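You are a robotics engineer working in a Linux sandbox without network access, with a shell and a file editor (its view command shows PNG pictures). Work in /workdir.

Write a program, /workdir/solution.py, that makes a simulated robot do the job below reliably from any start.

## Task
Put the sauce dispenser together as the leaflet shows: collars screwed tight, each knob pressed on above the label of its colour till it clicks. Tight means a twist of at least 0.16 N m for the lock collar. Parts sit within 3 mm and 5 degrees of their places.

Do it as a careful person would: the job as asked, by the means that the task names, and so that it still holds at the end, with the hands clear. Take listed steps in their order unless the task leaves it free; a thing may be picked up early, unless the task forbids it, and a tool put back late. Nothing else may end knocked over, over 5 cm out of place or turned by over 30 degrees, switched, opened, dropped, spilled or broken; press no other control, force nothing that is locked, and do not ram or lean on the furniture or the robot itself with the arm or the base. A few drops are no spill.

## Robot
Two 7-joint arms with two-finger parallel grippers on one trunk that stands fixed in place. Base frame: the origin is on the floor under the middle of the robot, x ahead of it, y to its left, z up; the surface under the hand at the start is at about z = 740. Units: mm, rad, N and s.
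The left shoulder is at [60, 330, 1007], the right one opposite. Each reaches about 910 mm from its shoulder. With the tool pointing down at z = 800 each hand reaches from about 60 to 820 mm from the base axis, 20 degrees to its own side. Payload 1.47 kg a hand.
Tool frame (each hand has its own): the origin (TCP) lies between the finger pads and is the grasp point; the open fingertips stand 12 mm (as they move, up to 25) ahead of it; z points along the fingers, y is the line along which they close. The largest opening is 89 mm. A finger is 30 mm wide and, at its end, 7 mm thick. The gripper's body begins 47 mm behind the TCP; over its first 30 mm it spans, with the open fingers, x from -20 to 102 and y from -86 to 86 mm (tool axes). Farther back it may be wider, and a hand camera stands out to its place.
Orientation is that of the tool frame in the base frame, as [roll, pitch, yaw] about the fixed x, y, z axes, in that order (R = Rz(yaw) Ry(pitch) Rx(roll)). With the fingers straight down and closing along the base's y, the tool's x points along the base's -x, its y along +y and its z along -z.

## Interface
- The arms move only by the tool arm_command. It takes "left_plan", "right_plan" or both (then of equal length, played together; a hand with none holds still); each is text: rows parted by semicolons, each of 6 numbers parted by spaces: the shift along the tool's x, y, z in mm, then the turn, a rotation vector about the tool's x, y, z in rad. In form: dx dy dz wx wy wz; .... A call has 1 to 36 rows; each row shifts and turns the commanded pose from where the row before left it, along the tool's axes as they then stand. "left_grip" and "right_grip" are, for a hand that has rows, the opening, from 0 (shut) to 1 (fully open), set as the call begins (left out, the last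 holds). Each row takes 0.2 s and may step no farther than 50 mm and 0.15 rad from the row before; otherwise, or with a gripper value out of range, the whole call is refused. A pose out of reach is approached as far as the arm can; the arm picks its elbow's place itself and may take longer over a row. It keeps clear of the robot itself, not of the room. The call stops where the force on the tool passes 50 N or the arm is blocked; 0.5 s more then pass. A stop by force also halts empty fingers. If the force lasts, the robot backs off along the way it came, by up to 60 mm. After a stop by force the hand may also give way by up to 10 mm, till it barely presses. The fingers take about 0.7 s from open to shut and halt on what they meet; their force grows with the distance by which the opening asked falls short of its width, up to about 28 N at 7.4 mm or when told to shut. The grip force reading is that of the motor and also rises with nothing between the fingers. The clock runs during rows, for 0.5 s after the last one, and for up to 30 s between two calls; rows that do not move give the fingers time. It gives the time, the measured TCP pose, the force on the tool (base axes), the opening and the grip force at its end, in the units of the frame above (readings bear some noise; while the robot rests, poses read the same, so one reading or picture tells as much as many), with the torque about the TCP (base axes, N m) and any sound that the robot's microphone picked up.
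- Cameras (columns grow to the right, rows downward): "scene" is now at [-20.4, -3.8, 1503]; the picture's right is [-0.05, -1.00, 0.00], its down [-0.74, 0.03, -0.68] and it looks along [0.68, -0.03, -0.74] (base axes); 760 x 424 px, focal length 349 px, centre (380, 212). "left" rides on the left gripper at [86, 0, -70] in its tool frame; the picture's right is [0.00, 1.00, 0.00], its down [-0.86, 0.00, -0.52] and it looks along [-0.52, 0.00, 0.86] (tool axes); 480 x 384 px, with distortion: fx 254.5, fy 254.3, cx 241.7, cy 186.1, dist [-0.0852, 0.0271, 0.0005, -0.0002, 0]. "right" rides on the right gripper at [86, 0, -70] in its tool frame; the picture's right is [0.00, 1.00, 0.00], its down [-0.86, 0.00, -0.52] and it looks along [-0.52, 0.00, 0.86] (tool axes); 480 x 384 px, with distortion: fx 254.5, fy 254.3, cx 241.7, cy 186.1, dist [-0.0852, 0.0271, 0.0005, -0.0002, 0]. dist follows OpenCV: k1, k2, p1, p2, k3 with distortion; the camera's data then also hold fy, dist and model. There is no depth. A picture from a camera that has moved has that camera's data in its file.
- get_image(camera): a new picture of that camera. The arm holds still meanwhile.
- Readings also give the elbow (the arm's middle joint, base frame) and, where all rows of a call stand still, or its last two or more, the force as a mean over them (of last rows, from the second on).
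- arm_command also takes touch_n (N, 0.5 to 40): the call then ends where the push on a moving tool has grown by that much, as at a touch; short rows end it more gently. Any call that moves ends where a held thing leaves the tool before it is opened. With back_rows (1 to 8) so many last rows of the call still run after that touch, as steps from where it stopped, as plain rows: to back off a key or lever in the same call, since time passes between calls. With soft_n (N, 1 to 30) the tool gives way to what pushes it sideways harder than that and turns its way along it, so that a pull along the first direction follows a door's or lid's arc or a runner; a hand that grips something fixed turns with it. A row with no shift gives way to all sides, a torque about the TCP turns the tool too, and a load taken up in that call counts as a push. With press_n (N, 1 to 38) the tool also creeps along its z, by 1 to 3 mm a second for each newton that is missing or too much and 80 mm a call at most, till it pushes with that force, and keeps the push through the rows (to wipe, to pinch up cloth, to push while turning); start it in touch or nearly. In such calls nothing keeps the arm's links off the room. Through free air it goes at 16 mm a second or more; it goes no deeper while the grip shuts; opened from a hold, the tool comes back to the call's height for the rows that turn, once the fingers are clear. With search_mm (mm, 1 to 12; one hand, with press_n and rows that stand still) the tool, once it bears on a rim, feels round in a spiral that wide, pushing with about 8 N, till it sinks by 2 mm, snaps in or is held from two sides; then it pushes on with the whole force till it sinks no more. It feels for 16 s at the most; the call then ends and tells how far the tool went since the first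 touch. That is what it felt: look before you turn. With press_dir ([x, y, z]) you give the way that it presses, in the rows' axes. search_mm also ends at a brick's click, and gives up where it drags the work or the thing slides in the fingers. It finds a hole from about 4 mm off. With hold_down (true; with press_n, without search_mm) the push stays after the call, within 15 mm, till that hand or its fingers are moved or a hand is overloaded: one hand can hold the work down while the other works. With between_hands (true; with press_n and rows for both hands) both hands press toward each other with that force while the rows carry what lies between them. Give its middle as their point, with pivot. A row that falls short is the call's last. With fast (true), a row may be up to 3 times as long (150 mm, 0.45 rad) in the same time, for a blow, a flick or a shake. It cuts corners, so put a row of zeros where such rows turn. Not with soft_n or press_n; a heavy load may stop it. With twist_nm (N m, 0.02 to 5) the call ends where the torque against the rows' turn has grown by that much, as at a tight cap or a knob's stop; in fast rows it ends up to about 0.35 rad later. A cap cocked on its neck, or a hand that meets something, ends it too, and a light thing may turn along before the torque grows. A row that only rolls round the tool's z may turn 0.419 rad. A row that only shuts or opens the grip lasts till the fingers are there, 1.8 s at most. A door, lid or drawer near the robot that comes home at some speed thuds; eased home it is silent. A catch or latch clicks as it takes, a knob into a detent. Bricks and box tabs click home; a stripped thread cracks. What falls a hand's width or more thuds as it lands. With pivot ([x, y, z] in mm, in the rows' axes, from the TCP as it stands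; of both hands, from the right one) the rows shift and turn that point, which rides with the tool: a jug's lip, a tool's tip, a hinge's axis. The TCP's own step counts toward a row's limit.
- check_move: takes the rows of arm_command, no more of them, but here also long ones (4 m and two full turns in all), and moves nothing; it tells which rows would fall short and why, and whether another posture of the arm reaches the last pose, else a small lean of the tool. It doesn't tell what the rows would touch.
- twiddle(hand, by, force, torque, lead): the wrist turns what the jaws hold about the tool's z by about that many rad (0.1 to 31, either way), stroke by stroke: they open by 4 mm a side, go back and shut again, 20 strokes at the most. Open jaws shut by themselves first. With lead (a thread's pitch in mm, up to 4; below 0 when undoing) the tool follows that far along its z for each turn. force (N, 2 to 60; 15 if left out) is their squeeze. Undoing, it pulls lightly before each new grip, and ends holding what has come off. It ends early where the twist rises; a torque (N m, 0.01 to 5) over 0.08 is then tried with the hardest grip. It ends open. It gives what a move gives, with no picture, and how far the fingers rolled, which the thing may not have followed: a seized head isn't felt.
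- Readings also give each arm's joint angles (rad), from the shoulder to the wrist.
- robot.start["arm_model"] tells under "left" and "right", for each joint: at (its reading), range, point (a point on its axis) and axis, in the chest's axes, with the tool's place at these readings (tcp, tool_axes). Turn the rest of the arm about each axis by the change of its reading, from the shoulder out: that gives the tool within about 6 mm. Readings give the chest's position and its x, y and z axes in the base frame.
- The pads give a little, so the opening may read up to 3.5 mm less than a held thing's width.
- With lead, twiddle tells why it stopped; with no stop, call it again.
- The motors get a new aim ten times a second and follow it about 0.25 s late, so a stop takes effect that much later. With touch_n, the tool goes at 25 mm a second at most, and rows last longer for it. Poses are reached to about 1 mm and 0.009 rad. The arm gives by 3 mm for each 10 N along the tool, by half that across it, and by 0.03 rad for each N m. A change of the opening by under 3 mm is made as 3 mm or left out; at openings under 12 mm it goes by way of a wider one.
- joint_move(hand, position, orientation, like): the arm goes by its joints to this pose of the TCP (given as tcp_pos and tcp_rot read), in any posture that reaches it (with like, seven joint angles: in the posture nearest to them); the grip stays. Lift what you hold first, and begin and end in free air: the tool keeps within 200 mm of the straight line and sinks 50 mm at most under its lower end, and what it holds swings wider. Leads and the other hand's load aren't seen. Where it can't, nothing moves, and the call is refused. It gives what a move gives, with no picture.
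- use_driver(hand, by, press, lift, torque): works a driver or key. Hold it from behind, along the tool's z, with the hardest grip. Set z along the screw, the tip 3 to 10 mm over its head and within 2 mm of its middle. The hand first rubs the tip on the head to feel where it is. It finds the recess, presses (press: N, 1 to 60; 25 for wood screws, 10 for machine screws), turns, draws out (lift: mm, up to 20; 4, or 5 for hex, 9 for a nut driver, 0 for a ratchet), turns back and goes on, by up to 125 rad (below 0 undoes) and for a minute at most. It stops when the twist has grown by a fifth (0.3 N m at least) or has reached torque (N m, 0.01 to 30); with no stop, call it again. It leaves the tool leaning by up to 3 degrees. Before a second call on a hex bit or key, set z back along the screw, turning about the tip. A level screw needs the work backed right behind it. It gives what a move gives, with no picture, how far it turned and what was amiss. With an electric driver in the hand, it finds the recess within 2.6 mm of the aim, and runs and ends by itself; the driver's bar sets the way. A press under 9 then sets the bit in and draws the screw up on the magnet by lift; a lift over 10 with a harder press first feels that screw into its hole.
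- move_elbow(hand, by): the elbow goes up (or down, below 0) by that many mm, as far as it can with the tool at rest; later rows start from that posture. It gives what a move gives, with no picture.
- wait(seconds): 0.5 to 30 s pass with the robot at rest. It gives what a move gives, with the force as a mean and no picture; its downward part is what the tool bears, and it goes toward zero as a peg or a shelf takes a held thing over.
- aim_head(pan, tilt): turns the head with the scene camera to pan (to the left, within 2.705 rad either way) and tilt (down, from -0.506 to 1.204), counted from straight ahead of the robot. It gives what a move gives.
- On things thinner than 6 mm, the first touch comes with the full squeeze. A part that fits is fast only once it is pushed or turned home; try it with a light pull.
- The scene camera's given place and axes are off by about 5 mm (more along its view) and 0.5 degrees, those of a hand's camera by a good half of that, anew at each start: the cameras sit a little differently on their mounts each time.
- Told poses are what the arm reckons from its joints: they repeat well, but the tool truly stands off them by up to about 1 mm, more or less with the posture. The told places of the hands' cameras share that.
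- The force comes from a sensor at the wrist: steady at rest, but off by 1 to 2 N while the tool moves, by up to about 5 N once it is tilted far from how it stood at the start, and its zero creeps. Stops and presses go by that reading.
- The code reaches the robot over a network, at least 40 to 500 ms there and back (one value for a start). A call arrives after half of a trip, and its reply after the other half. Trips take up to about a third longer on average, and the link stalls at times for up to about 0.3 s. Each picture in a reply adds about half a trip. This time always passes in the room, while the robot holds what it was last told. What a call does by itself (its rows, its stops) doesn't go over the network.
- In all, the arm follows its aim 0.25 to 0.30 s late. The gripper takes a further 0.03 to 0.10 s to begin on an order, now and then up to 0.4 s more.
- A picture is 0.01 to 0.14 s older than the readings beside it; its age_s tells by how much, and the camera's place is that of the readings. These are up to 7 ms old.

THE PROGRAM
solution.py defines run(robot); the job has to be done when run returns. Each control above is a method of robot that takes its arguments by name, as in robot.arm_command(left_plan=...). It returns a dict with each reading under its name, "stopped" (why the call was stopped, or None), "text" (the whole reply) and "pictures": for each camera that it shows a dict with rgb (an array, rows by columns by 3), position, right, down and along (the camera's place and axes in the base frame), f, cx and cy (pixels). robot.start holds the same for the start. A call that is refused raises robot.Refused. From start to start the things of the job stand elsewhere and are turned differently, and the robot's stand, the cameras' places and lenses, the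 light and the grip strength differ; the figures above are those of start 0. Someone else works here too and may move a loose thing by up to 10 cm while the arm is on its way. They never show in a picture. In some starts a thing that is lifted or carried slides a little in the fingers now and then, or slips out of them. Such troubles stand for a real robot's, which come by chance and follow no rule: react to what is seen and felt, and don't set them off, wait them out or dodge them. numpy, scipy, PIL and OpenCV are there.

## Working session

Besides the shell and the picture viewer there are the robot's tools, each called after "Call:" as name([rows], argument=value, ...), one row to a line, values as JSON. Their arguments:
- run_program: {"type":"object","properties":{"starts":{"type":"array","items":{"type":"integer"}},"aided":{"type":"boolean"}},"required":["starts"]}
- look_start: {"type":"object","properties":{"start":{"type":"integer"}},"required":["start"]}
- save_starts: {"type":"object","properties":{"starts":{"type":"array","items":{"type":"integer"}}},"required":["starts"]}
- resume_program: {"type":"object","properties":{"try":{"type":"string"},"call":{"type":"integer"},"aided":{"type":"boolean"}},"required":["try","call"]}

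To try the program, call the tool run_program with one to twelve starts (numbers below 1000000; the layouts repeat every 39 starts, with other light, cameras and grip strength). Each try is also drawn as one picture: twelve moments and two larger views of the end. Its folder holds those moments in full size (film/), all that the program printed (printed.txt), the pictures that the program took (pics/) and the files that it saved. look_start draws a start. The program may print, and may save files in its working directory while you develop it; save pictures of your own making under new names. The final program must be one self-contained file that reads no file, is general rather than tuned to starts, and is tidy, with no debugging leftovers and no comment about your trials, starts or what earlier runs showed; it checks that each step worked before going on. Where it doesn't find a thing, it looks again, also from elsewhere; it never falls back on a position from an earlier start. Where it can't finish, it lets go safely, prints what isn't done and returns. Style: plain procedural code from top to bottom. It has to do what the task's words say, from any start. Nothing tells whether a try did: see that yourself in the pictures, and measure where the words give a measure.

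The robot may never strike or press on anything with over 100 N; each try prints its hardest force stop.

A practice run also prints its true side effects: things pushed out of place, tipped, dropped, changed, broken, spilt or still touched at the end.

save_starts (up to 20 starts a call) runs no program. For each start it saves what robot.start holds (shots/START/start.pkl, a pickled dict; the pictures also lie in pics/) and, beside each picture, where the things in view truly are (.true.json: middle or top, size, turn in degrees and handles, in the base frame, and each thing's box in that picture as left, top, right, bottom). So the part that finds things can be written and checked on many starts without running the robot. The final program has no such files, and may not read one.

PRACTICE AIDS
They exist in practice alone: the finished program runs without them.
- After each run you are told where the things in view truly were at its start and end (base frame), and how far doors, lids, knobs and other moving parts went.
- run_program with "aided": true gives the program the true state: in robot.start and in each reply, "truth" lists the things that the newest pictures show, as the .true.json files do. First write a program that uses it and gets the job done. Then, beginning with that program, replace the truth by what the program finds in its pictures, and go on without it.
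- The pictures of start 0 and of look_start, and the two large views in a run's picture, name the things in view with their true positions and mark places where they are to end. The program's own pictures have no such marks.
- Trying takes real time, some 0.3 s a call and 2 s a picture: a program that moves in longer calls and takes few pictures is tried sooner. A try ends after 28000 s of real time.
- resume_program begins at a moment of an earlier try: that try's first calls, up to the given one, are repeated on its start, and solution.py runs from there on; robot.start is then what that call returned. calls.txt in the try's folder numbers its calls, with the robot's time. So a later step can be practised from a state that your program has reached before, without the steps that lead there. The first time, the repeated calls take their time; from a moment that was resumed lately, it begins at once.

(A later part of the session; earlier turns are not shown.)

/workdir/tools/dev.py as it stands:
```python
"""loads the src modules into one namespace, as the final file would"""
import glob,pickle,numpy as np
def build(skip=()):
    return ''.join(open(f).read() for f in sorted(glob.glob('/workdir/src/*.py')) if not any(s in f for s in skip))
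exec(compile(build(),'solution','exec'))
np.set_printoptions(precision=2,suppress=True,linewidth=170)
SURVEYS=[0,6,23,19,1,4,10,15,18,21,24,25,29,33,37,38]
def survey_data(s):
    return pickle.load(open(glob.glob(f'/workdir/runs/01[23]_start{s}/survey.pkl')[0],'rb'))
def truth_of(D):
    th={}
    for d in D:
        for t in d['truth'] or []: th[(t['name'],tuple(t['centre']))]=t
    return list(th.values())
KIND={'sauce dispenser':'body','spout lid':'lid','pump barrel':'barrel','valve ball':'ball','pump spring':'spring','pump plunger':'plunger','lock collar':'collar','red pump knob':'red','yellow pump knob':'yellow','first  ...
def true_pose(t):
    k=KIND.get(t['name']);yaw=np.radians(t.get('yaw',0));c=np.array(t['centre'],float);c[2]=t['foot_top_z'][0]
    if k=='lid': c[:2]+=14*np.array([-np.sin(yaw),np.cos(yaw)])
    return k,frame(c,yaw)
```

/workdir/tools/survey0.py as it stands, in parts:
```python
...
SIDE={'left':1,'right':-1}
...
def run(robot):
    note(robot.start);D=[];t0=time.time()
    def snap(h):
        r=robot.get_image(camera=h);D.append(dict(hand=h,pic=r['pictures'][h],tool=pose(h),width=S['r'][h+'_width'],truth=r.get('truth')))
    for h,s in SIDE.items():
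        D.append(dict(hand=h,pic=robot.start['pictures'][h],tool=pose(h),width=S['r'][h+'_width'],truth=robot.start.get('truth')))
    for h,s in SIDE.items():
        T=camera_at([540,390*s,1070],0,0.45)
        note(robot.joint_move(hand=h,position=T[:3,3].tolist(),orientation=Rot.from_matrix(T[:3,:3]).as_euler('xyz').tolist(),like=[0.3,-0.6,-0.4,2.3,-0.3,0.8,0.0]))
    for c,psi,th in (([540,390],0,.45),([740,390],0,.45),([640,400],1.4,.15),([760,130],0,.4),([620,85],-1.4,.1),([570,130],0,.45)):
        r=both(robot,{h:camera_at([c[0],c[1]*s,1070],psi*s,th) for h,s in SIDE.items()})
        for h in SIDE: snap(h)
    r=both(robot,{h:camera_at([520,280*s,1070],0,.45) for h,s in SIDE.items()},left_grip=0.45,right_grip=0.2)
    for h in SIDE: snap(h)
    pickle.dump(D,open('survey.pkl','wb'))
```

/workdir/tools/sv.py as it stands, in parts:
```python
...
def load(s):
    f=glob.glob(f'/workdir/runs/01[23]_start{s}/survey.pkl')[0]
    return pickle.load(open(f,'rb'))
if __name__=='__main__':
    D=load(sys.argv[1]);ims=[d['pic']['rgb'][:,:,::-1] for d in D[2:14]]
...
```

View /tmp/m.png

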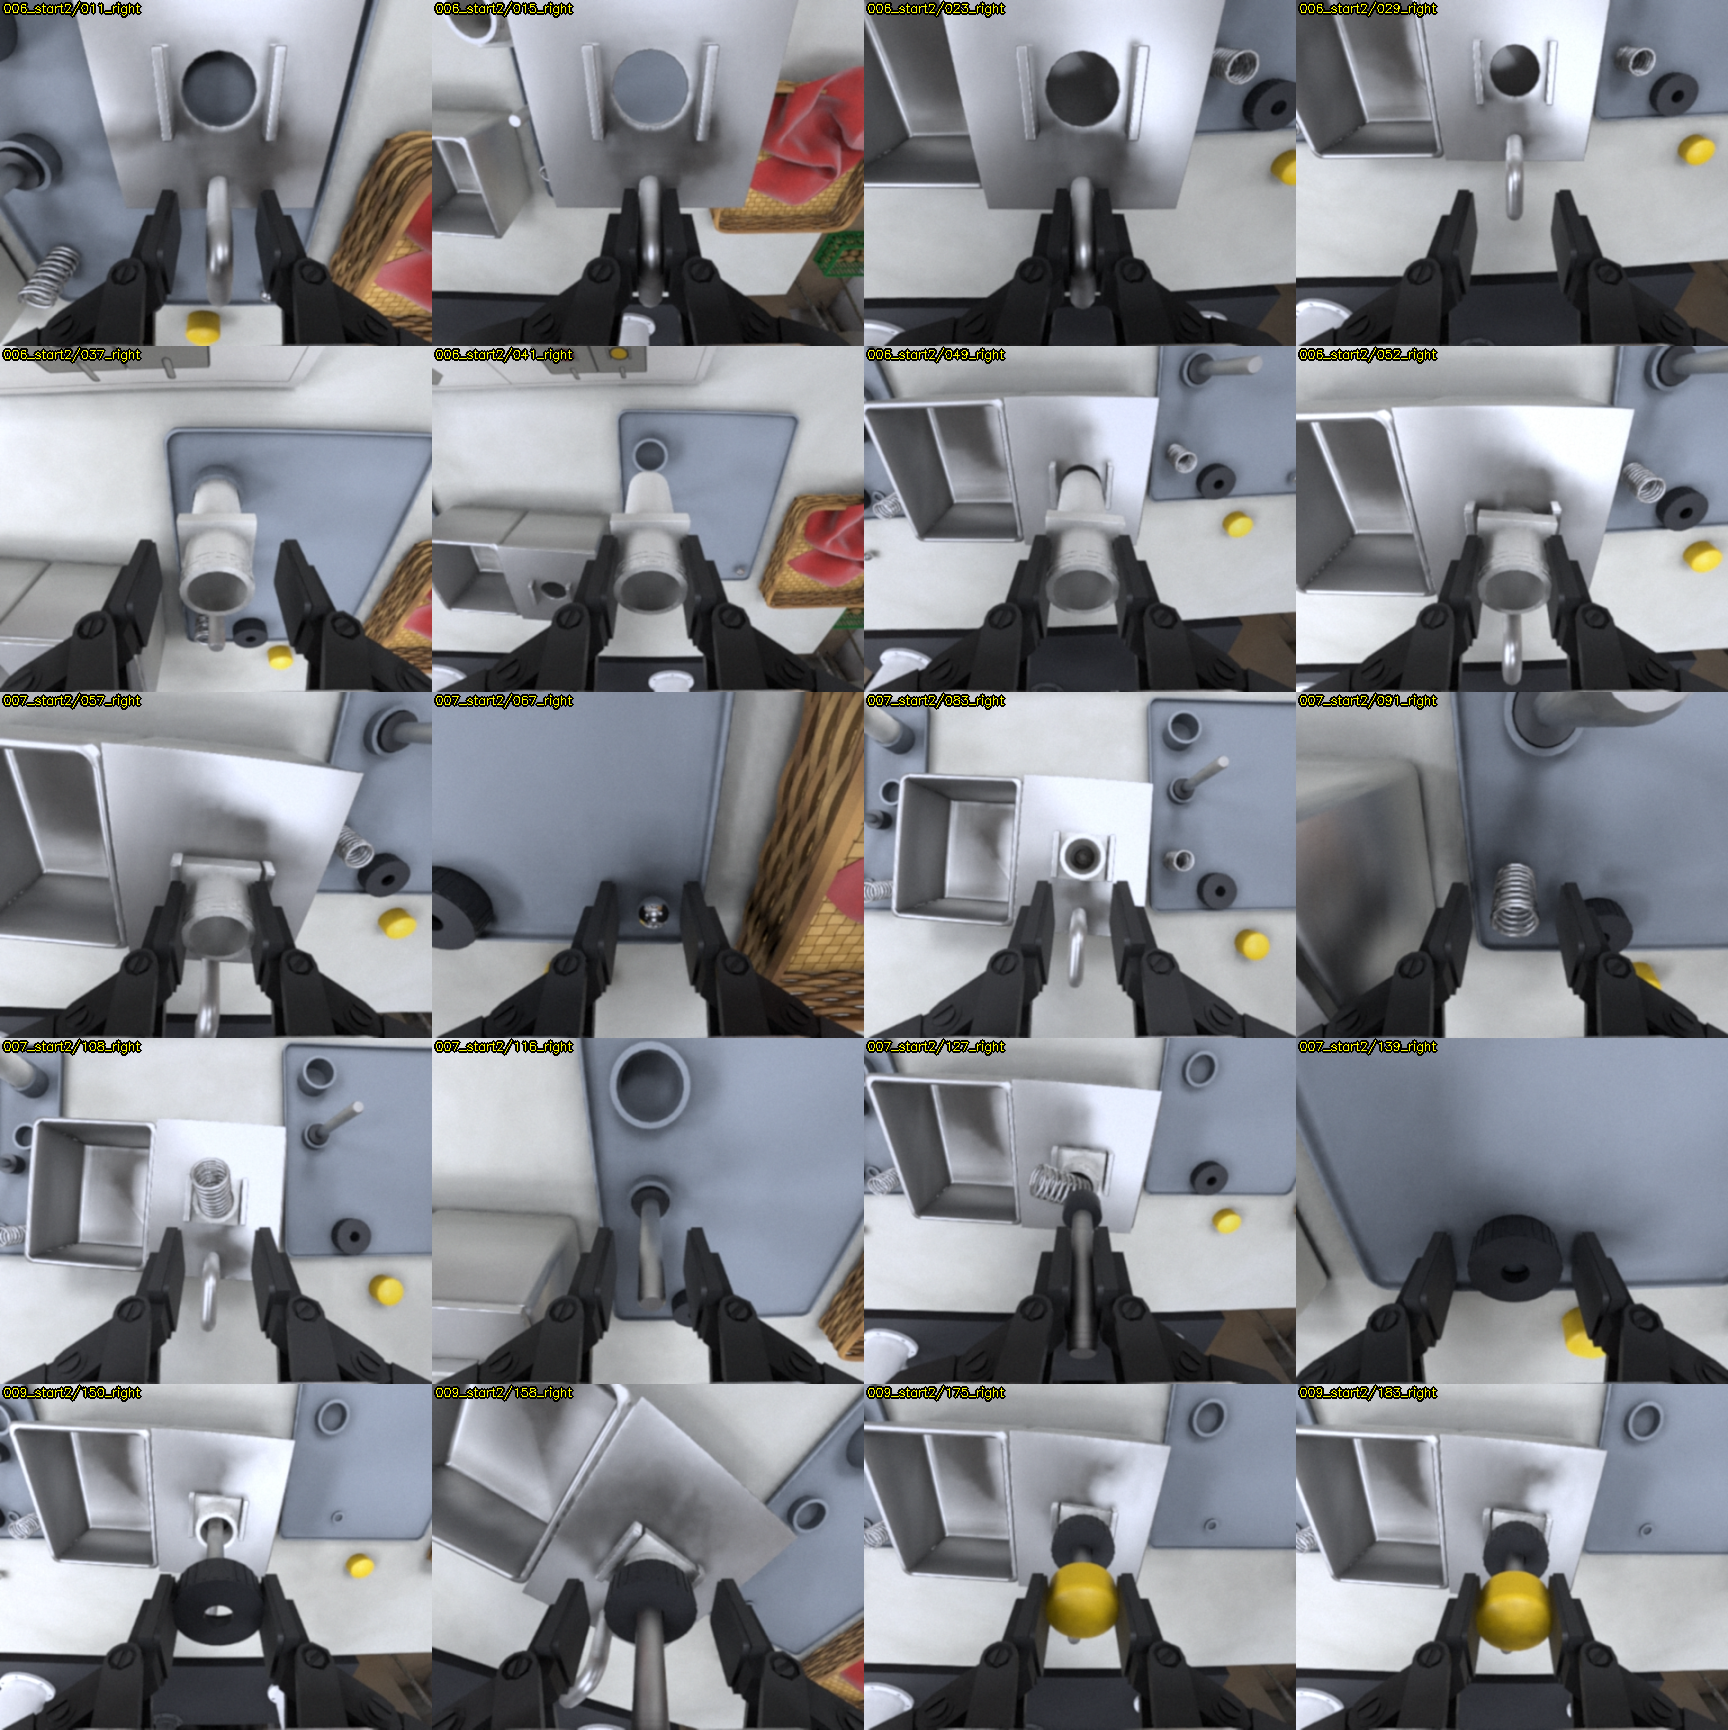

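```bash
cd /workdir && cat > src/b_geom.py <<'E'


# ---------------------------------------------------------------- geometry

def frame(position, yaw=0.0):
    pose = np.eye(4)
    pose[:3, :3] = Rotation.from_euler("z", yaw).as_matrix()
    pose[:3, 3] = position
    return pose


def motion(step):
    """The pose of a shift (first three numbers) and a rotation vector (last three)."""
    pose = np.eye(4)
    pose[:3, :3] = Rotation.from_rotvec(step[3:]).as_matrix()
    pose[:3, 3] = step[:3]
    return pose


def step_between(a, b):
    change = np.linalg.inv(a) @ b
    return np.r_[change[:3, 3], Rotation.from_matrix(change[:3, :3]).as_rotvec()]


def place(pose, points):
    return np.asarray(points, float) @ pose[:3, :3].T + pose[:3, 3]


def unit(vectors):
    return vectors / (np.linalg.norm(vectors, axis=-1, keepdims=True) + 1e-9)


def yaw_of(pose):
    return np.arctan2(pose[1, 0], pose[0, 0])


def wrap(angle, period=2 * np.pi):
    return (angle + period / 2) % period - period / 2


def distance_to(solids, points):
    """Signed distance to the nearest of some cylinders (r, z0, z1) and boxes (x0, x1, y0, y1, z0, z1)."""
    x, y, z = np.moveaxis(points, -1, 0)
    nearest = np.full(x.shape, 1e3)
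    for solid in solids:
        if len(solid) == 3:
            gaps = [np.hypot(x, y) - solid[0]]
        else:
            gaps = [np.maximum(solid[0] - x, x - solid[1]), np.maximum(solid[2] - y, y - solid[3])]
        gaps = np.array(gaps + [np.maximum(solid[-2] - z, z - solid[-1])])
        outside = np.sqrt((np.maximum(gaps, 0) ** 2).sum(0))
        nearest = np.minimum(nearest, outside + np.minimum(gaps.max(0), 0))
    return nearest


def box_points(box, spacing=1e3):
    """Points all over a box; with no spacing, its corners."""
    axes = [np.linspace(a, b, 1 + int(np.ceil(abs(b - a) / spacing))) for a, b in np.reshape(box, (3, 2))]
    return np.stack(np.meshgrid(*axes), -1).reshape(-1, 3)
E
cat > src/c_models.py <<'E'


# ---------------------------------------------------------------- models
# An edge is a list of rows: point, tangent, thickness. With a thickness it is the middle line of a round rod of
# that radius, and shows as the two sides of the rod. Every part has its origin under its foot and z up.

def ring(radius, z, thickness=0.0, spacing=1.5):
    a = np.linspace(0, 2 * np.pi, max(16, int(2 * np.pi * radius / spacing)), endpoint=False)
    flat = np.zeros_like(a)
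    return np.c_[radius * np.cos(a), radius * np.sin(a), flat + z, -np.sin(a), np.cos(a), flat, flat + thickness]


def line(a, b, thickness=0.0, spacing=2.0):
    a, b = np.array(a, float), np.array(b, float)
    count = max(2, int(np.linalg.norm(b - a) / spacing))
    points = a + (b - a) * ((np.arange(count) + 0.5) / count)[:, None]
    return np.c_[points, np.tile(np.r_[unit(b - a), thickness], (count, 1))]


def rectangle(x0, x1, y0, y1, z, corner=1.0, thickness=0.0, spacing=2.0):
    sides = [line((x0 + corner, y, z), (x1 - corner, y, z), thickness, spacing) for y in (y0, y1)]
    ends = [line((x, y0 + corner, z), (x, y1 - corner, z), thickness, spacing) for x in (x0, x1)]
    return np.vstack(sides + ends)


def rod(radius, z0, z1, spacing=2.0):
    return line((0, 0, z0), (0, 0, z1), radius, spacing)


def model(edges, solids):
    return {"edges": np.vstack(edges), "solids": solids}


KNOB = model([ring(18, 0), rod(18, 0, 17), ring(12, 17, 6)], [(18, 0, 17), (12, 17, 23)])
MODELS = {
    "body": model([rectangle(3, 119, -68, 68, 86.5, 12, 1.75, 4), rectangle(-119, -3, -68, 68, 86.5, 12, 1.75, 4)],
                  [(-120, 120, -70, 70, 0, 84)]),
    "tray": model([rectangle(-110, 110, -140, 140, 9, 14, 0, 5)], []),
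    "lid": model([rectangle(-58, 58, -70, 70, 9, 3, 0, 3), ring(17, 9),
                  rectangle(21, 25, -20, 20, 19), rectangle(-25, -21, -20, 20, 19),
                  line((0, -52, 12), (0, -52, 50), 5), line((0, -60, 59), (0, -84, 59), 5)],
                 [(-58, 58, -70, 70, 0, 9), (21, 25, -20, 20, 9, 19), (-25, -21, -20, 20, 9, 19)]),
    "barrel": model([ring(16.5, 110), ring(13.5, 110), rod(16, 80, 108), rod(16, 2, 72), ring(16, 0),
                     rectangle(-20, 20, -20, 20, 79), rectangle(-20, 20, -20, 20, 73)],
                    [(16, 0, 110), (-20, 20, -20, 20, 73, 79)]),
    "ball": model([ring(0, 8, 8)], []),
    "spring": model([ring(11, 39, 1), ring(11, 1, 1), rod(12, 2, 38)], [(10, 0, 38)]),
    "plunger": model([ring(12.5, 0), ring(12.5, 12), rod(12.5, 0, 12), rod(6, 13, 94), ring(6, 95)],
                     [(12.5, 0, 12), (6, 12, 95)]),
    "collar": model([ring(21.5, 0), ring(21.5, 17), rod(21.5, 0, 17), ring(6.5, 17)], [(21.5, 0, 17)]),
    "red": KNOB,
    "yellow": KNOB,
}


def fingertip(width):
    """How far the fingertips stand ahead of the TCP at an opening."""
    return np.sqrt(55 ** 2 - (width / 2 - 9) ** 2) - 30.04


def hand_boxes(width):
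    """The gripper as boxes in the tool frame: first the fingers, then links, body, camera and wrist."""
    half, tip = width / 2, fingertip(width)
    elbow_y, elbow_z = np.interp(width, (0, 26, 53, 89), (52, 66, 76, 89)), tip - 59 - 0.15 * width
    finger = [(-16, 16, half, half + 7, tip - 43, tip), (-8, 8, half + 7, half + 13, tip - 45, tip - 10)]
    links = [(-15, 15, half + 6, half + 24, tip - 65, tip - 36), (-9, 9, half + 20, elbow_y, -75, elbow_z + 6)]
    mirrored = [(x0, x1, -y1, -y0, z0, z1) for x0, x1, y0, y1, z0, z1 in finger + links]
    rest = [(-24, 24, -55, 55, -80, -47), (-40, 40, -52, 52, -170, -80), (40, 113, -18, 18, -105, -62)]
    return finger + mirrored[:2] + links + mirrored[2:] + rest


FINGER_EDGES = [((16, 2.5, 0), (16, 6.5, 0)), ((12, 0, -1), (-12, 0, -1)), ((-15, 0, -4), (-15, 0, -36)),
                ((16, 7, -1), (16, 7, -9)), ((7, 13, -12), (7, 13, -32)), ((-16, 3, -42), (-16, 6.5, -42))]


def finger_model(width):
    edges = []
    for side in (1, -1):
        for ends in FINGER_EDGES:
            a, b = (np.array(ends) + (0, width / 2, fingertip(width))) * (1, side, 1)
            edges.append(line(a, b, spacing=1.0))
    return model(edges, [])
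E
cat > src/d_see.py <<'E'


# ---------------------------------------------------------------- measuring in pictures

def project(view, points):
    """Pixels of points given in the base frame."""
    local = place(view["to_camera"], points)
    depth = np.maximum(local[..., 2], 1.0)
    x, y = np.clip(local[..., 0] / depth, -3, 3), np.clip(local[..., 1] / depth, -3, 3)
    k1, k2, p1, p2, k3 = view["dist"]
    r2 = x * x + y * y
    gain = 1 + r2 * (k1 + r2 * (k2 + r2 * k3))
    u = x * gain + 2 * p1 * x * y + p2 * (r2 + 2 * x * x)
    v = y * gain + p1 * (r2 + 2 * y * y) + 2 * p2 * x * y
    return np.stack([view["f"] * u + view["cx"], view["fy"] * v + view["cy"]], -1)


def sample(image, pixels, method=cv2.INTER_LINEAR):
    grid = pixels.astype(np.float32).reshape(len(pixels), -1, 2)
    values = cv2.remap(image, grid[..., 0], grid[..., 1], method, borderMode=cv2.BORDER_CONSTANT)
    return values.reshape(pixels.shape[:-1] + image.shape[2:])


def make_view(picture, tool, width, mount):
    """A picture with its camera's place, and a mask of where the gripper does not hide the scene."""
    view = {key: picture[key] for key in ("f", "fy", "cx", "cy", "dist")}
    view.update(rgb=picture["rgb"].astype(np.float32), tool=tool, width=width)
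    view["smooth"] = cv2.GaussianBlur(view["rgb"], (0, 0), 0.6)
    set_mount(view, mount)
    return view


def set_mount(view, mount):
    camera = view["tool"] @ mount
    view["eye"], view["to_camera"] = camera[:3, 3], np.linalg.inv(camera)
    view["clear"] = np.zeros(view["rgb"].shape[:2], np.uint8)
    view["clear"][3:-18, 3:-3] = 1
    for box in hand_boxes(view["width"])[:8]:
        pixels = project(view, place(view["tool"], box_points(box, 15)))
        cv2.fillConvexPoly(view["clear"], cv2.convexHull(np.round(pixels).astype(np.int32)), 0)
    view["clear"] = cv2.erode(view["clear"], np.ones((5, 5), np.uint8))


def outline(shape, pose, view, others=()):
    """The visible edges of a model: points and tangents in the base frame."""
    edges = shape["edges"]
    eye = place(np.linalg.inv(pose), view["eye"])
    across = np.cross(edges[:, 3:6], eye - edges[:, :3])
    reach = np.linalg.norm(across, axis=1, keepdims=True) + 1e-6
    sine = np.minimum(edges[:, 6:] / reach, 0.99)
    towards = np.cross(across, edges[:, 3:6]) / reach
    middle = edges[:, :3] + towards * edges[:, 6:] * sine
    offset = across / reach * edges[:, 6:] * np.sqrt(1 - sine ** 2)
    rods = edges[:, 6] > 0
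    points = np.vstack([middle + offset, (middle - offset)[rods]])
    tangents = np.vstack([edges[:, 3:6], edges[rods, 3:6]])
    rays = unit(eye - points)
    keep = np.linalg.norm(np.cross(tangents, rays), axis=1) > 0.15
    along = points[:, None] + rays[:, None] * (np.arange(1, 26) ** 1.5)[:, None]
    keep &= distance_to(shape["solids"], along).min(1) > -0.3
    for other_solids, other_pose in others:
        keep &= distance_to(other_solids, place(np.linalg.inv(other_pose) @ pose, along)).min(1) > -0.3
    points, tangents = place(pose, points[keep]), tangents[keep] @ pose[:3, :3].T
    if len(points):
        keep = sample(view["clear"], project(view, points), cv2.INTER_NEAREST) > 0
        points, tangents = points[keep], tangents[keep]
    return points, tangents


def edge_matches(shape, pose, view, span, others=()):
    """For each outline point: how its pixel moves with the pose, and the picture's edges across it.

    The edges come as offsets in pixels and strengths from 0 to 1.
    """
    points, tangents = outline(shape, pose, view, others)
    if len(points) == 0:
        return np.zeros((0, 6)), np.zeros((0, 5)), np.zeros((0, 5))
    pixels = project(view, points)
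    along = unit(project(view, points + 0.05 * tangents) - pixels)
    normal = along[:, ::-1] * (1, -1)
    slopes = np.stack([((project(view, points + 0.05 * axis) - pixels) * normal).sum(1) / 0.05
                       for axis in np.eye(3)], 1)
    jacobian = np.hstack([slopes @ pose[:3, :3], np.cross(points - pose[:3, 3], slopes) @ pose[:3, :3]])
    offsets = np.arange(-span - 1.5, span + 1.6, 0.5)
    across = pixels[:, None] + normal[:, None] * offsets[:, None]
    before, here, after = (sample(view["smooth"], across + along[:, None] * d, cv2.INTER_CUBIC) for d in (-1, 0, 1))
    mean = (before + here + after) / 3
    rise = np.linalg.norm(mean[:, 2:] - mean[:, :-2], axis=2)
    drift = np.linalg.norm(after - before, axis=2)[:, 2:-2] / 2
    low, mid, high = rise[:, :-2], rise[:, 1:-1], rise[:, 2:]
    peak = (mid > low) & (mid >= high) & (sample(view["clear"], across[:, 2:-2], cv2.INTER_NEAREST) > 0)
    strength = peak * mid ** 2 / (mid ** 2 + 6 * drift ** 2 + 7.0 ** 2)
    place_of = offsets[2:-2] + 0.25 * (high - low) / np.maximum(2 * mid - low - high, 1e-6) * peak
    best = np.argsort(-strength, 1)[:, :5]
    return jacobian, np.take_along_axis(place_of, best, 1), np.take_along_axis(strength, best, 1)


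def agreement(matches, steps, blur):
    """For each pose step, the summed strength of the edges that the outline then lies on."""
    jacobian, offsets, strengths = matches
    misses = offsets - (steps @ jacobian.T)[..., None]
    return (strengths * np.exp(-0.5 * (misses / blur) ** 2)).max(-1).sum(-1)


def fit(shape, start, views, spread, span=6, others=()):
    """Refine a pose, of which each of the six steps may be off by about `spread`.

    Returns the pose and the share of its visible outline that lies on edges of the pictures.
    """
    spread = np.maximum(np.array(spread, float), 1e-5)
    random = np.random.default_rng(0)
    pose = start
    for search in (True, False, False):
        found = [edge_matches(shape, pose, view, span if search else 3, others) for view in views]
        matches = jacobian, offsets, strengths = [np.vstack(part) for part in zip(*found)]
        if len(jacobian) < 12:
            return start, 0.0
        step = np.zeros(6)
        if search:
            few = [part[::1 + len(jacobian) // 300] for part in matches]
            scatter = spread
            for blur in (span / 4 + 0.5, span / 6 + 0.6, span / 10 + 0.7, 0.9):
                steps = np.vstack([step, step + scatter * random.standard_normal((250, 6))])
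                merit = agreement(few, steps, blur) / len(few[0]) - 0.006 * ((steps / spread) ** 2).sum(1)
                elite = steps[np.argsort(-merit)[:12]]
                step, scatter = elite[0], np.sqrt(((elite - elite[0]) ** 2).mean(0))
        so_far = step_between(start, pose)
        for blur in (1.0, 0.9, 0.8, 0.7, 0.6, 0.6):
            misses = offsets - (jacobian @ step)[:, None]
            weights = strengths * np.exp(-0.5 * (misses / blur) ** 2)
            weights /= weights.sum(1, keepdims=True) + 0.3
            normal = (jacobian.T * weights.sum(1)) @ jacobian + np.diag(spread ** -2)
            pull = jacobian.T @ (weights * misses).sum(1) - (so_far + step) / spread ** 2
            step = step + np.linalg.solve(normal, pull)
        pose = pose @ motion(step)
    return pose, float(agreement(matches, step, 0.8)) / len(jacobian)
E
cat >> tools/dev.py <<'E'
import cv2
def nominal():
    a=np.radians(31.14);N=np.eye(4);N[:3,:3]=np.array([[0,1,0],[-np.cos(a),0,-np.sin(a)],[-np.sin(a),0,np.cos(a)]]).T;N[:3,3]=[86,0,-70];return N
def told(p):
    T=np.eye(4);T[:3,:3]=Rotation.from_matrix(np.array([p['right'],p['down'],p['along']]).T).as_matrix();T[:3,3]=p['position'];return T
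def overlay(view,items,scale=3,box=None,gamma=0.8,mask=False,pad=12):
    """items: (shape,pose[,others])"""
    px=[]
    for it in items:
        P,_=outline(it[0],it[1],view,*it[2:]);px.append(project(view,P) if len(P) else np.zeros((0,2)))
    im=(255*(view['rgb']/255)**gamma).astype(np.uint8)[:,:,::-1].copy()
    if mask: im[view['clear']==0,1]//=2
    if box is None: box=(0,0,480,384)
    elif isinstance(box,int):
        c=project(view,place(items[0][1],[0,0,items[0][0]['edges'][:,2].mean()]));x0=int(np.clip(c[0]-box//2,0,480-box));y0=int(np.clip(c[1]-box//2,0,384-box));box=(x0,y0,x0+box,y0+box)
    im=cv2.resize(im[box[1]:box[3],box[0]:box[2]],None,fx=scale,fy=scale,interpolation=cv2.INTER_CUBIC)
    for k,p in enumerate(px):
        for u in p:
            q=(u-box[:2]+0.5)*scale-0.5
            cv2.circle(im,(int(q[0]*16),int(q[1]*16)),12,[(0,0,255),(0,200,0),(255,0,255),(255,128,0)][k%4],-1,cv2.LINE_AA,4)
    return im
def sheet(ims,cols,out='/tmp/m.png',labels=None):
    h=max(i.shape[0] for i in ims);w=max(i.shape[1] for i in ims);rows=(len(ims)+cols-1)//cols
    M=np.zeros((rows*h,cols*w,3),np.uint8)
    for k,i in enumerate(ims):
        i=i.copy()
        if labels: cv2.putText(i,str(labels[k]),(3,12),cv2.FONT_HERSHEY_SIMPLEX,0.42,(0,0,0),3);cv2.putText(i,str(labels[k]),(3,12),cv2.FONT_HERSHEY_SIMPLEX,0.42,(0,255,255),1)
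        M[(k//cols)*h:(k//cols)*h+i.shape[0],(k%cols)*w:(k%cols)*w+i.shape[1]]=i
    cv2.imwrite(out,M)
E
cat > /tmp/f.py <<'E'
import sys;sys.path.insert(0,'/workdir/tools')
from dev import *
import time
D=survey_data(1);ims=[]
for h,k in (('left',14),('right',15)):
    vs=[make_view(d['pic'],np.eye(4),d['width'],nominal()) for d in D[2:14] if d['hand']==h]
    for v in vs: v['clear'][:]=1
    t=time.time()
    sh=finger_model(88.8)
    T,sc=fit(sh,np.eye(4),vs,[3,3,3,.006,.006,.006],span=14)
    print(h,step_between(np.eye(4),T)*[1,1,1,57.3,57.3,57.3],sc,time.time()-t)
    ims.append(overlay(vs[0],[(sh,T)],4,(300,220,480,384),0.6))
    M=np.linalg.inv(T)@nominal()
    v=make_view(D[k]['pic'],np.eye(4),D[k]['width'],M);c=v['clear'].copy();v['clear'][:]=1
    ims.append(overlay(v,[(finger_model(D[k]['width']),np.eye(4))],4,(220,190,400,354),0.6))
sheet(ims,2)
E
python3 /tmp/f.py
```

```text
left [ 0.24  1.88 -2.05  0.07 -0.72  0.11] 0.7058437611538319 0.06505703926086426
right [-1.29  2.01  0.57  0.04 -0.87 -0.18] 0.7245443793890228 0.06113553047180176
```

View /tmp/m.png

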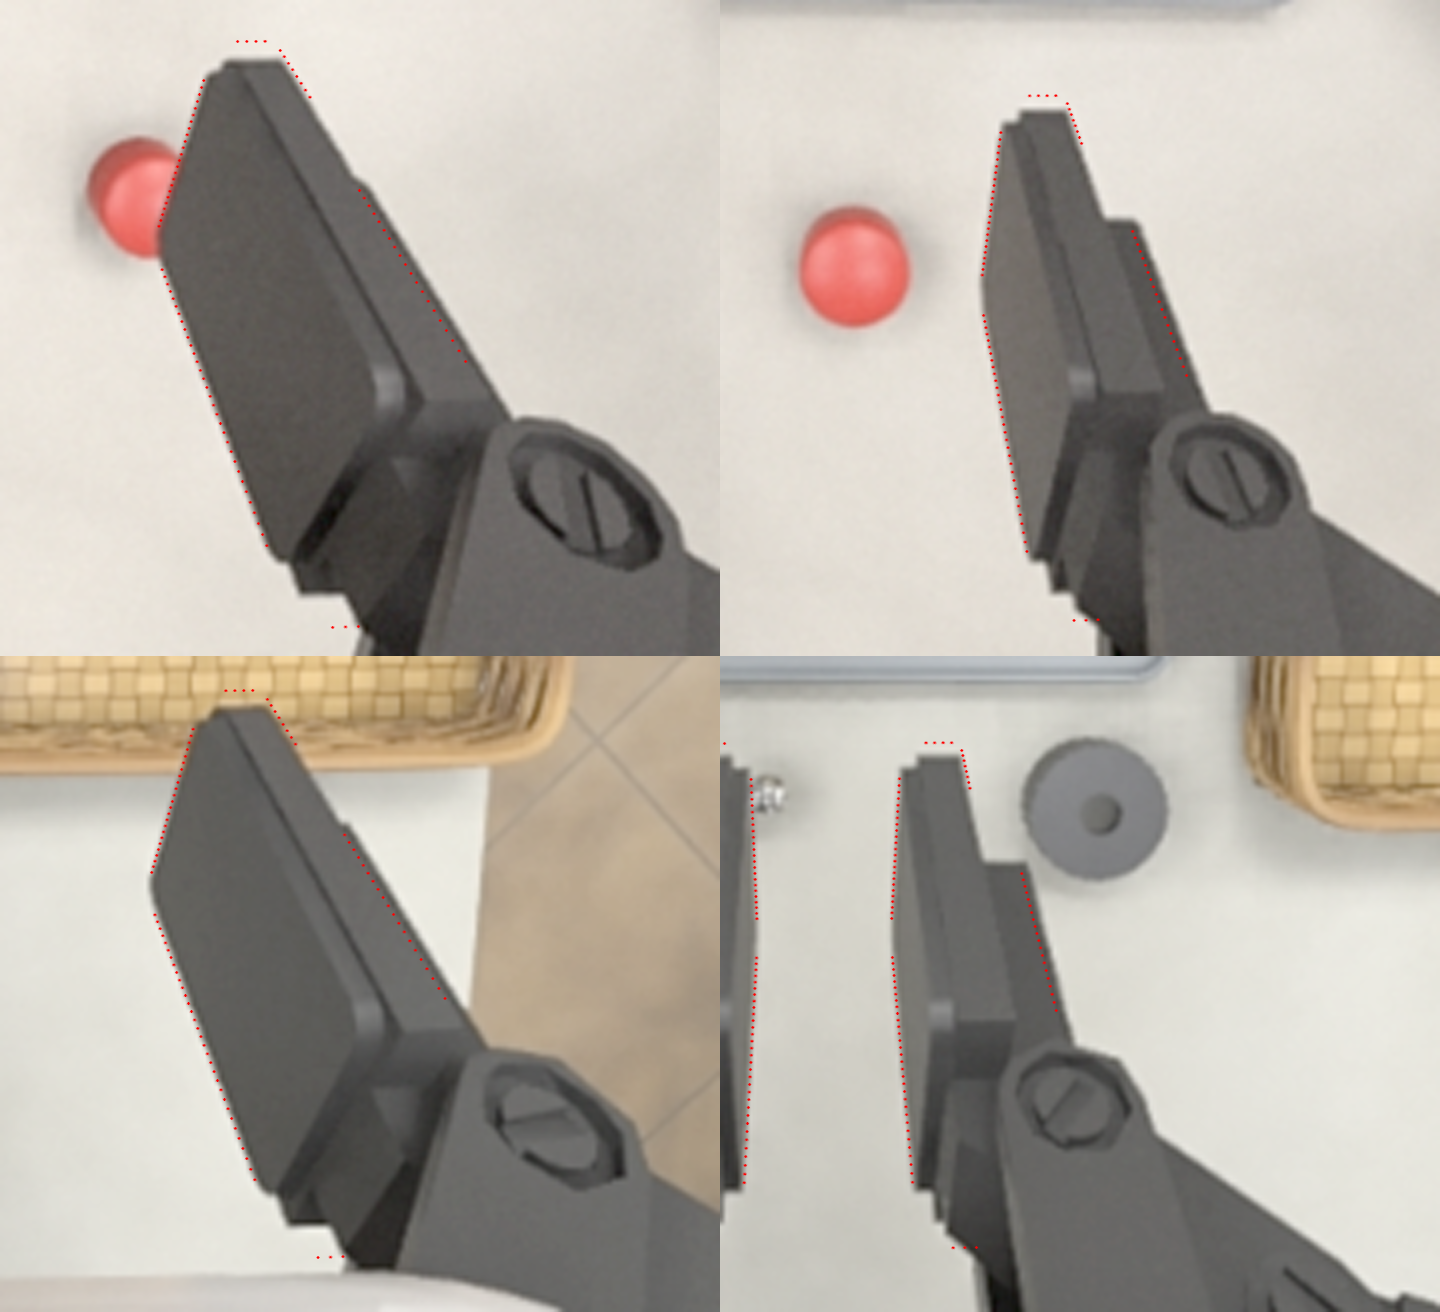

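```bash
cd /workdir && cat > tools/bundle.py <<'E'
import sys;sys.path.insert(0,'/workdir/tools')
from dev import *
def Ad(M):
    R,p=M[:3,:3],M[:3,3];A=np.zeros((6,6));A[:3,:3]=R;A[3:,3:]=R;A[:3,3:]=np.cross(p,R.T).T;return A
def tools_of(D,mode):
    out=[]
    off={h:np.mean([(told(d['pic'])@np.linalg.inv(nominal()))[:3,3]-d['tool'][:3,3] for d in D if d['hand']==h],0) for h in SIDE}
    for d in D:
        B=told(d['pic'])@np.linalg.inv(nominal());B[:3,3]-=off[d['hand']]
        out.append(d['tool']@motion(step_between(d['tool'],B)*mode))
    return out,off
def bundle(s,mode=0.5,kinds=('body','lid','barrel','collar','tray'),pv=(0.3,0.0012),M0=None):
    D=survey_data(s);objs=[true_pose(t) for t in truth_of(D)];objs=[[k,T,T.copy()] for k,T in objs if k in kinds]
    tl,off=tools_of(D,mode)
    M={}
    for h in SIDE:
        vs=[make_view(d['pic'],np.eye(4),d['width'],nominal()) for d in D[2:14] if d['hand']==h]
        for v in vs: v['clear'][:]=1
        T,sc=fit(finger_model(88.8),np.eye(4),vs,[3,3,3,.004,.004,.004],span=14);M[h]=np.linalg.inv(T)@nominal()
    Mf=dict(M)
    B={h:np.zeros(3) for h in SIDE};V=np.zeros((len(D),6))
    views=[make_view(d['pic'],T,d['width'],M[d['hand']]) for d,T in zip(D,tl)]
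    n=18+6*len(objs)+6*len(D);hi={'left':0,'right':1}
    for it,blur in enumerate((3,2.5,2,1.5,1.2,1,.8,.7,.6,.6,.6)):
        H=np.zeros((n,n));g=np.zeros(n);tot=cnt=0;r2=w2=0
        for i,(d,v) in enumerate(zip(D,views)):
            h=d['hand'];v['tool']=frame(B[h])@tl[i]@motion(V[i]);C=v['tool']@M[h];v['eye'],v['to_camera']=C[:3,3],np.linalg.inv(C)
            for j,(k,T,T0) in enumerate(objs):
                J,o,st=edge_matches(MODELS[k],T,v,max(3,2*blur))
                if len(J)==0: continue
                w=st*np.exp(-.5*(o/blur)**2);tot+=w.max(1).sum();cnt+=len(J);w/=w.sum(1,keepdims=True)+.3
                r2+=(w*o*o).sum();w2+=w.sum()
                Jt=-J@Ad(np.linalg.inv(T)@v['tool'])
                JJ=np.hstack([Jt,-J[:,:3]@T[:3,:3].T,J,Jt]);idx=np.r_[6*hi[h]+np.arange(6),12+3*hi[h]+np.arange(3),18+6*j+np.arange(6),18+6*len(objs)+6*i+np.arange(6)]
                H[np.ix_(idx,idx)]+=(JJ.T*w.sum(1))@JJ;g[idx]+=JJ.T@(w*o).sum(1)
        sig=np.r_[[3,3,3,.008,.008,.008]*2,[1.5]*6,[.4,.4,.15,.001,.001,.006]*len(objs),([pv[0]]*3+[pv[1]]*3)*len(D)]
        cur=np.r_[tuple(step_between(np.eye(4),M[h]@np.linalg.inv(nominal())) for h in SIDE)+(B['left'],B['right'])+tuple(step_between(T0,T) for k,T,T0 in objs)+(V.ravel(),)]
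        x=np.linalg.solve(H+np.diag(sig**-2.),g-cur/sig**2)
        for h in SIDE: M[h]=motion(x[6*hi[h]:6*hi[h]+6])@M[h];B[h]=B[h]+x[12+3*hi[h]:15+3*hi[h]]
        for j,o in enumerate(objs): o[1]=o[1]@motion(x[18+6*j:24+6*j])
        V+=x[18+6*len(objs):].reshape(-1,6)
    return dict(M=M,Mf=Mf,B=B,V=V,objs=objs,score=tot/cnt,rms=np.sqrt(r2/w2),off=off,tools=[v['tool'] for v in views])
DEG=np.array([1,1,1,57.3,57.3,57.3])
if __name__=='__main__':
    for s in (1,4,10):
        for mode in (0,0.5,1):
            r=bundle(s,mode)
            print(s,mode,'score %.3f rms %.3f'%(r['score'],r['rms']),'V',r['V'].std(0)*DEG)
            if mode==.5:
              for h in SIDE: print('   ',h,step_between(np.eye(4),r['M'][h]@np.linalg.inv(nominal()))*DEG,'B',r['B'][h],'off',r['off'][h])
E
time python3 tools/bundle.py
```

```text
Traceback (most recent call last):
  File "/workdir/tools/bundle.py", line 47, in <module>
    r=bundle(s,mode)
  File "/workdir/tools/bundle.py", line 13, in bundle
    D=survey_data(s);objs=[true_pose(t) for t in truth_of(D)];objs=[[k,T,T.copy()] for k,T in objs if k in kinds]
                           ~~~~~~~~~^^^
  File "/workdir/tools/dev.py", line 17, in true_pose
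    k=KIND.get(t['name']);yaw=np.radians(t.get('yaw',0));c=np.array(t['centre'],float);c[2]=t['foot_top_z'][0]
                                                                                            ~^^^^^^^^^^^^^^
KeyError: 'foot_top_z'

real	0m0.363s
user	0m0.488s
sys	0m0.058s
```

```bash
cd /workdir && sed -i "s/c\[2\]=t\['foot_top_z'\]\[0\]/c[2]=t.get('foot_top_z',[0])[0]/" tools/dev.py && time python3 tools/bundle.py
```

```text
1 0 score 0.591 rms 0.503 V [0.25 0.24 0.29 0.07 0.07 0.07]
1 0.5 score 0.591 rms 0.503 V [0.27 0.23 0.31 0.08 0.06 0.08]
    left [ 0.21 -1.67  2.42 -0.06 -0.15 -0.14] B [-0.88  1.25  0.13] off [ 1.53  1.03 -0.61]
    right [ 2.34 -1.33 -1.95  0.16  0.12  0.21] B [ 0.21 -0.97 -0.  ] off [1.09 0.45 0.62]
1 1 score 0.591 rms 0.503 V [0.28 0.24 0.34 0.08 0.06 0.08]
4 0 score 0.580 rms 0.511 V [0.39 0.29 0.38 0.08 0.05 0.09]
4 0.5 score 0.580 rms 0.511 V [0.42 0.26 0.37 0.08 0.06 0.08]
    left [ 2.65 -0.98 -2.12 -0.1   0.06 -0.2 ] B [-0.38  1.86 -0.24] off [-0.01 -1.72 -0.34]
    right [ 3.22 -0.03 -1.55 -0.1  -0.1  -0.13] B [-0.74 -2.15 -0.19] off [ 0.05 -1.12  0.43]
4 1 score 0.580 rms 0.512 V [0.46 0.25 0.38 0.08 0.07 0.06]
10 0 score 0.591 rms 0.512 V [0.27 0.32 0.36 0.07 0.05 0.06]
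10 0.5 score 0.591 rms 0.512 V [0.26 0.33 0.33 0.06 0.05 0.04]
    left [ 6.15 -1.13 -4.47  0.05 -0.34 -0.02] B [0.04 1.36 0.16] off [-1.08  1.13 -0.59]
    right [-2.56  1.01 -2.34 -0.16 -0.47 -0.12] B [-0.3  -0.88 -0.44] off [-0.79  1.04  0.56]
10 1 score 0.591 rms 0.512 V [0.25 0.33 0.32 0.06 0.05 0.04]
real	0m20.980s
user	0m20.982s
sys	0m0.156s
```

```bash
cd /workdir && cat > tools/bundle_all.py <<'E'
import sys,os;os.environ['OMP_NUM_THREADS']='1';os.environ['OPENBLAS_NUM_THREADS']='1';sys.path.insert(0,'/workdir/tools')
from bundle import *
import multiprocessing as mp
cv2.setNumThreads(1)
def job(s): return bundle(s,0.0,pv=(0.35,0.0013))
if __name__=='__main__':
    with mp.Pool(2) as p: R=dict(zip(SURVEYS,p.map(job,SURVEYS)))
    pickle.dump(R,open('/tmp/bundles.pkl','wb'))
    print('score',np.mean([r['score'] for r in R.values()]),'rms',np.mean([r['rms'] for r in R.values()]))
    E=np.array([step_between(np.eye(4),r['M'][h]@np.linalg.inv(nominal()))*DEG for r in R.values() for h in SIDE])
    print('mount mean',E.mean(0),'sd',E.std(0))
    E=np.array([step_between(np.eye(4),r['M'][h]@np.linalg.inv(r['Mf'][h]))*DEG for r in R.values() for h in SIDE])
    print('finger-vs-bundle mean',E.mean(0),'sd',E.std(0))
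    for h in SIDE: print(h,'B',np.mean([r['B'][h] for r in R.values()],0),np.std([r['B'][h] for r in R.values()],0))
    V=np.array([r['V']*DEG for s,r in R.items() if s not in (0,6,23,19)]);print('V mean\n',V.mean(0),'\nsd',V.std(0).mean(0))
E
time python3 tools/bundle_all.py
cat > /tmp/f.py <<'E'
import sys;sys.path.insert(0,'/workdir/tools')
from dev import *
R=pickle.load(open('/tmp/bundles.pkl','rb'));s=4;r=R[s];D=survey_data(s)
vs=[make_view(d['pic'],T,d['width'],r['M'][d['hand']]) for d,T in zip(D,r['tools'])]
ims=[]
for k,T,T0 in r['objs']:
    if T[1,3]<-150 or k=='tray': continue
    c=sorted(vs,key=lambda v:-len(outline(MODELS[k],T,v)[0]))[:3]
    for v in c: ims.append(overlay(v,[(MODELS[k],T)],{'body':2,'lid':3}.get(k,6),{'body':240,'lid':160}.get(k,80)))
sheet(ims,3)
E
python3 /tmp/f.py
```

```text
score 0.5856673378796992 rms 0.5072772125062759
mount mean [ 1.28  0.29 -2.1  -0.01 -0.15 -0.09] sd [2.67 1.63 2.65 0.16 0.2  0.21]
finger-vs-bundle mean [ 1.45  0.26 -1.56  0.03 -0.56 -0.03] sd [1.   0.38 0.83 0.08 0.19 0.12]
left B [-0.17  1.8  -0.41] [0.41 0.46 0.65]
right B [-0.27 -1.29 -0.38] [0.4  0.53 0.7 ]
V mean
 [[ 0.16  0.11 -0.15  0.03  0.02  0.08]
 [ 0.1   0.01 -0.07 -0.07  0.06 -0.07]
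 [-0.24 -0.04  0.2   0.01 -0.05 -0.03]
 [-0.37  0.26  0.08 -0.04 -0.05 -0.01]
 [ 0.06 -0.39  0.24  0.11 -0.01 -0.04]
 [ 0.26  0.5   0.4  -0.09  0.    0.03]
 [-0.11  0.03  0.28  0.05  0.03 -0.04]
 [ 0.03 -0.03  0.16 -0.02 -0.01  0.01]
 [ 0.48  0.33  0.24 -0.05 -0.   -0.08]
 [ 0.57 -0.56  0.42  0.06  0.    0.08]
 [ 0.04 -0.1  -0.38 -0.03  0.05  0.01]
 [ 0.01  0.05 -0.38  0.03  0.08  0.02]
 [-0.13  0.18 -0.45 -0.09 -0.01  0.1 ]
 [-0.23 -0.3  -0.61  0.09 -0.05 -0.05]
 [-0.24 -0.14  0.   -0.03 -0.03  0.  ]
 [-0.35  0.09 -0.04  0.03 -0.05 -0.01]] 
sd [0.23 0.24 0.29 0.05 0.04 0.06]
real	0m19.348s
user	0m36.838s
sys	0m0.461s
```

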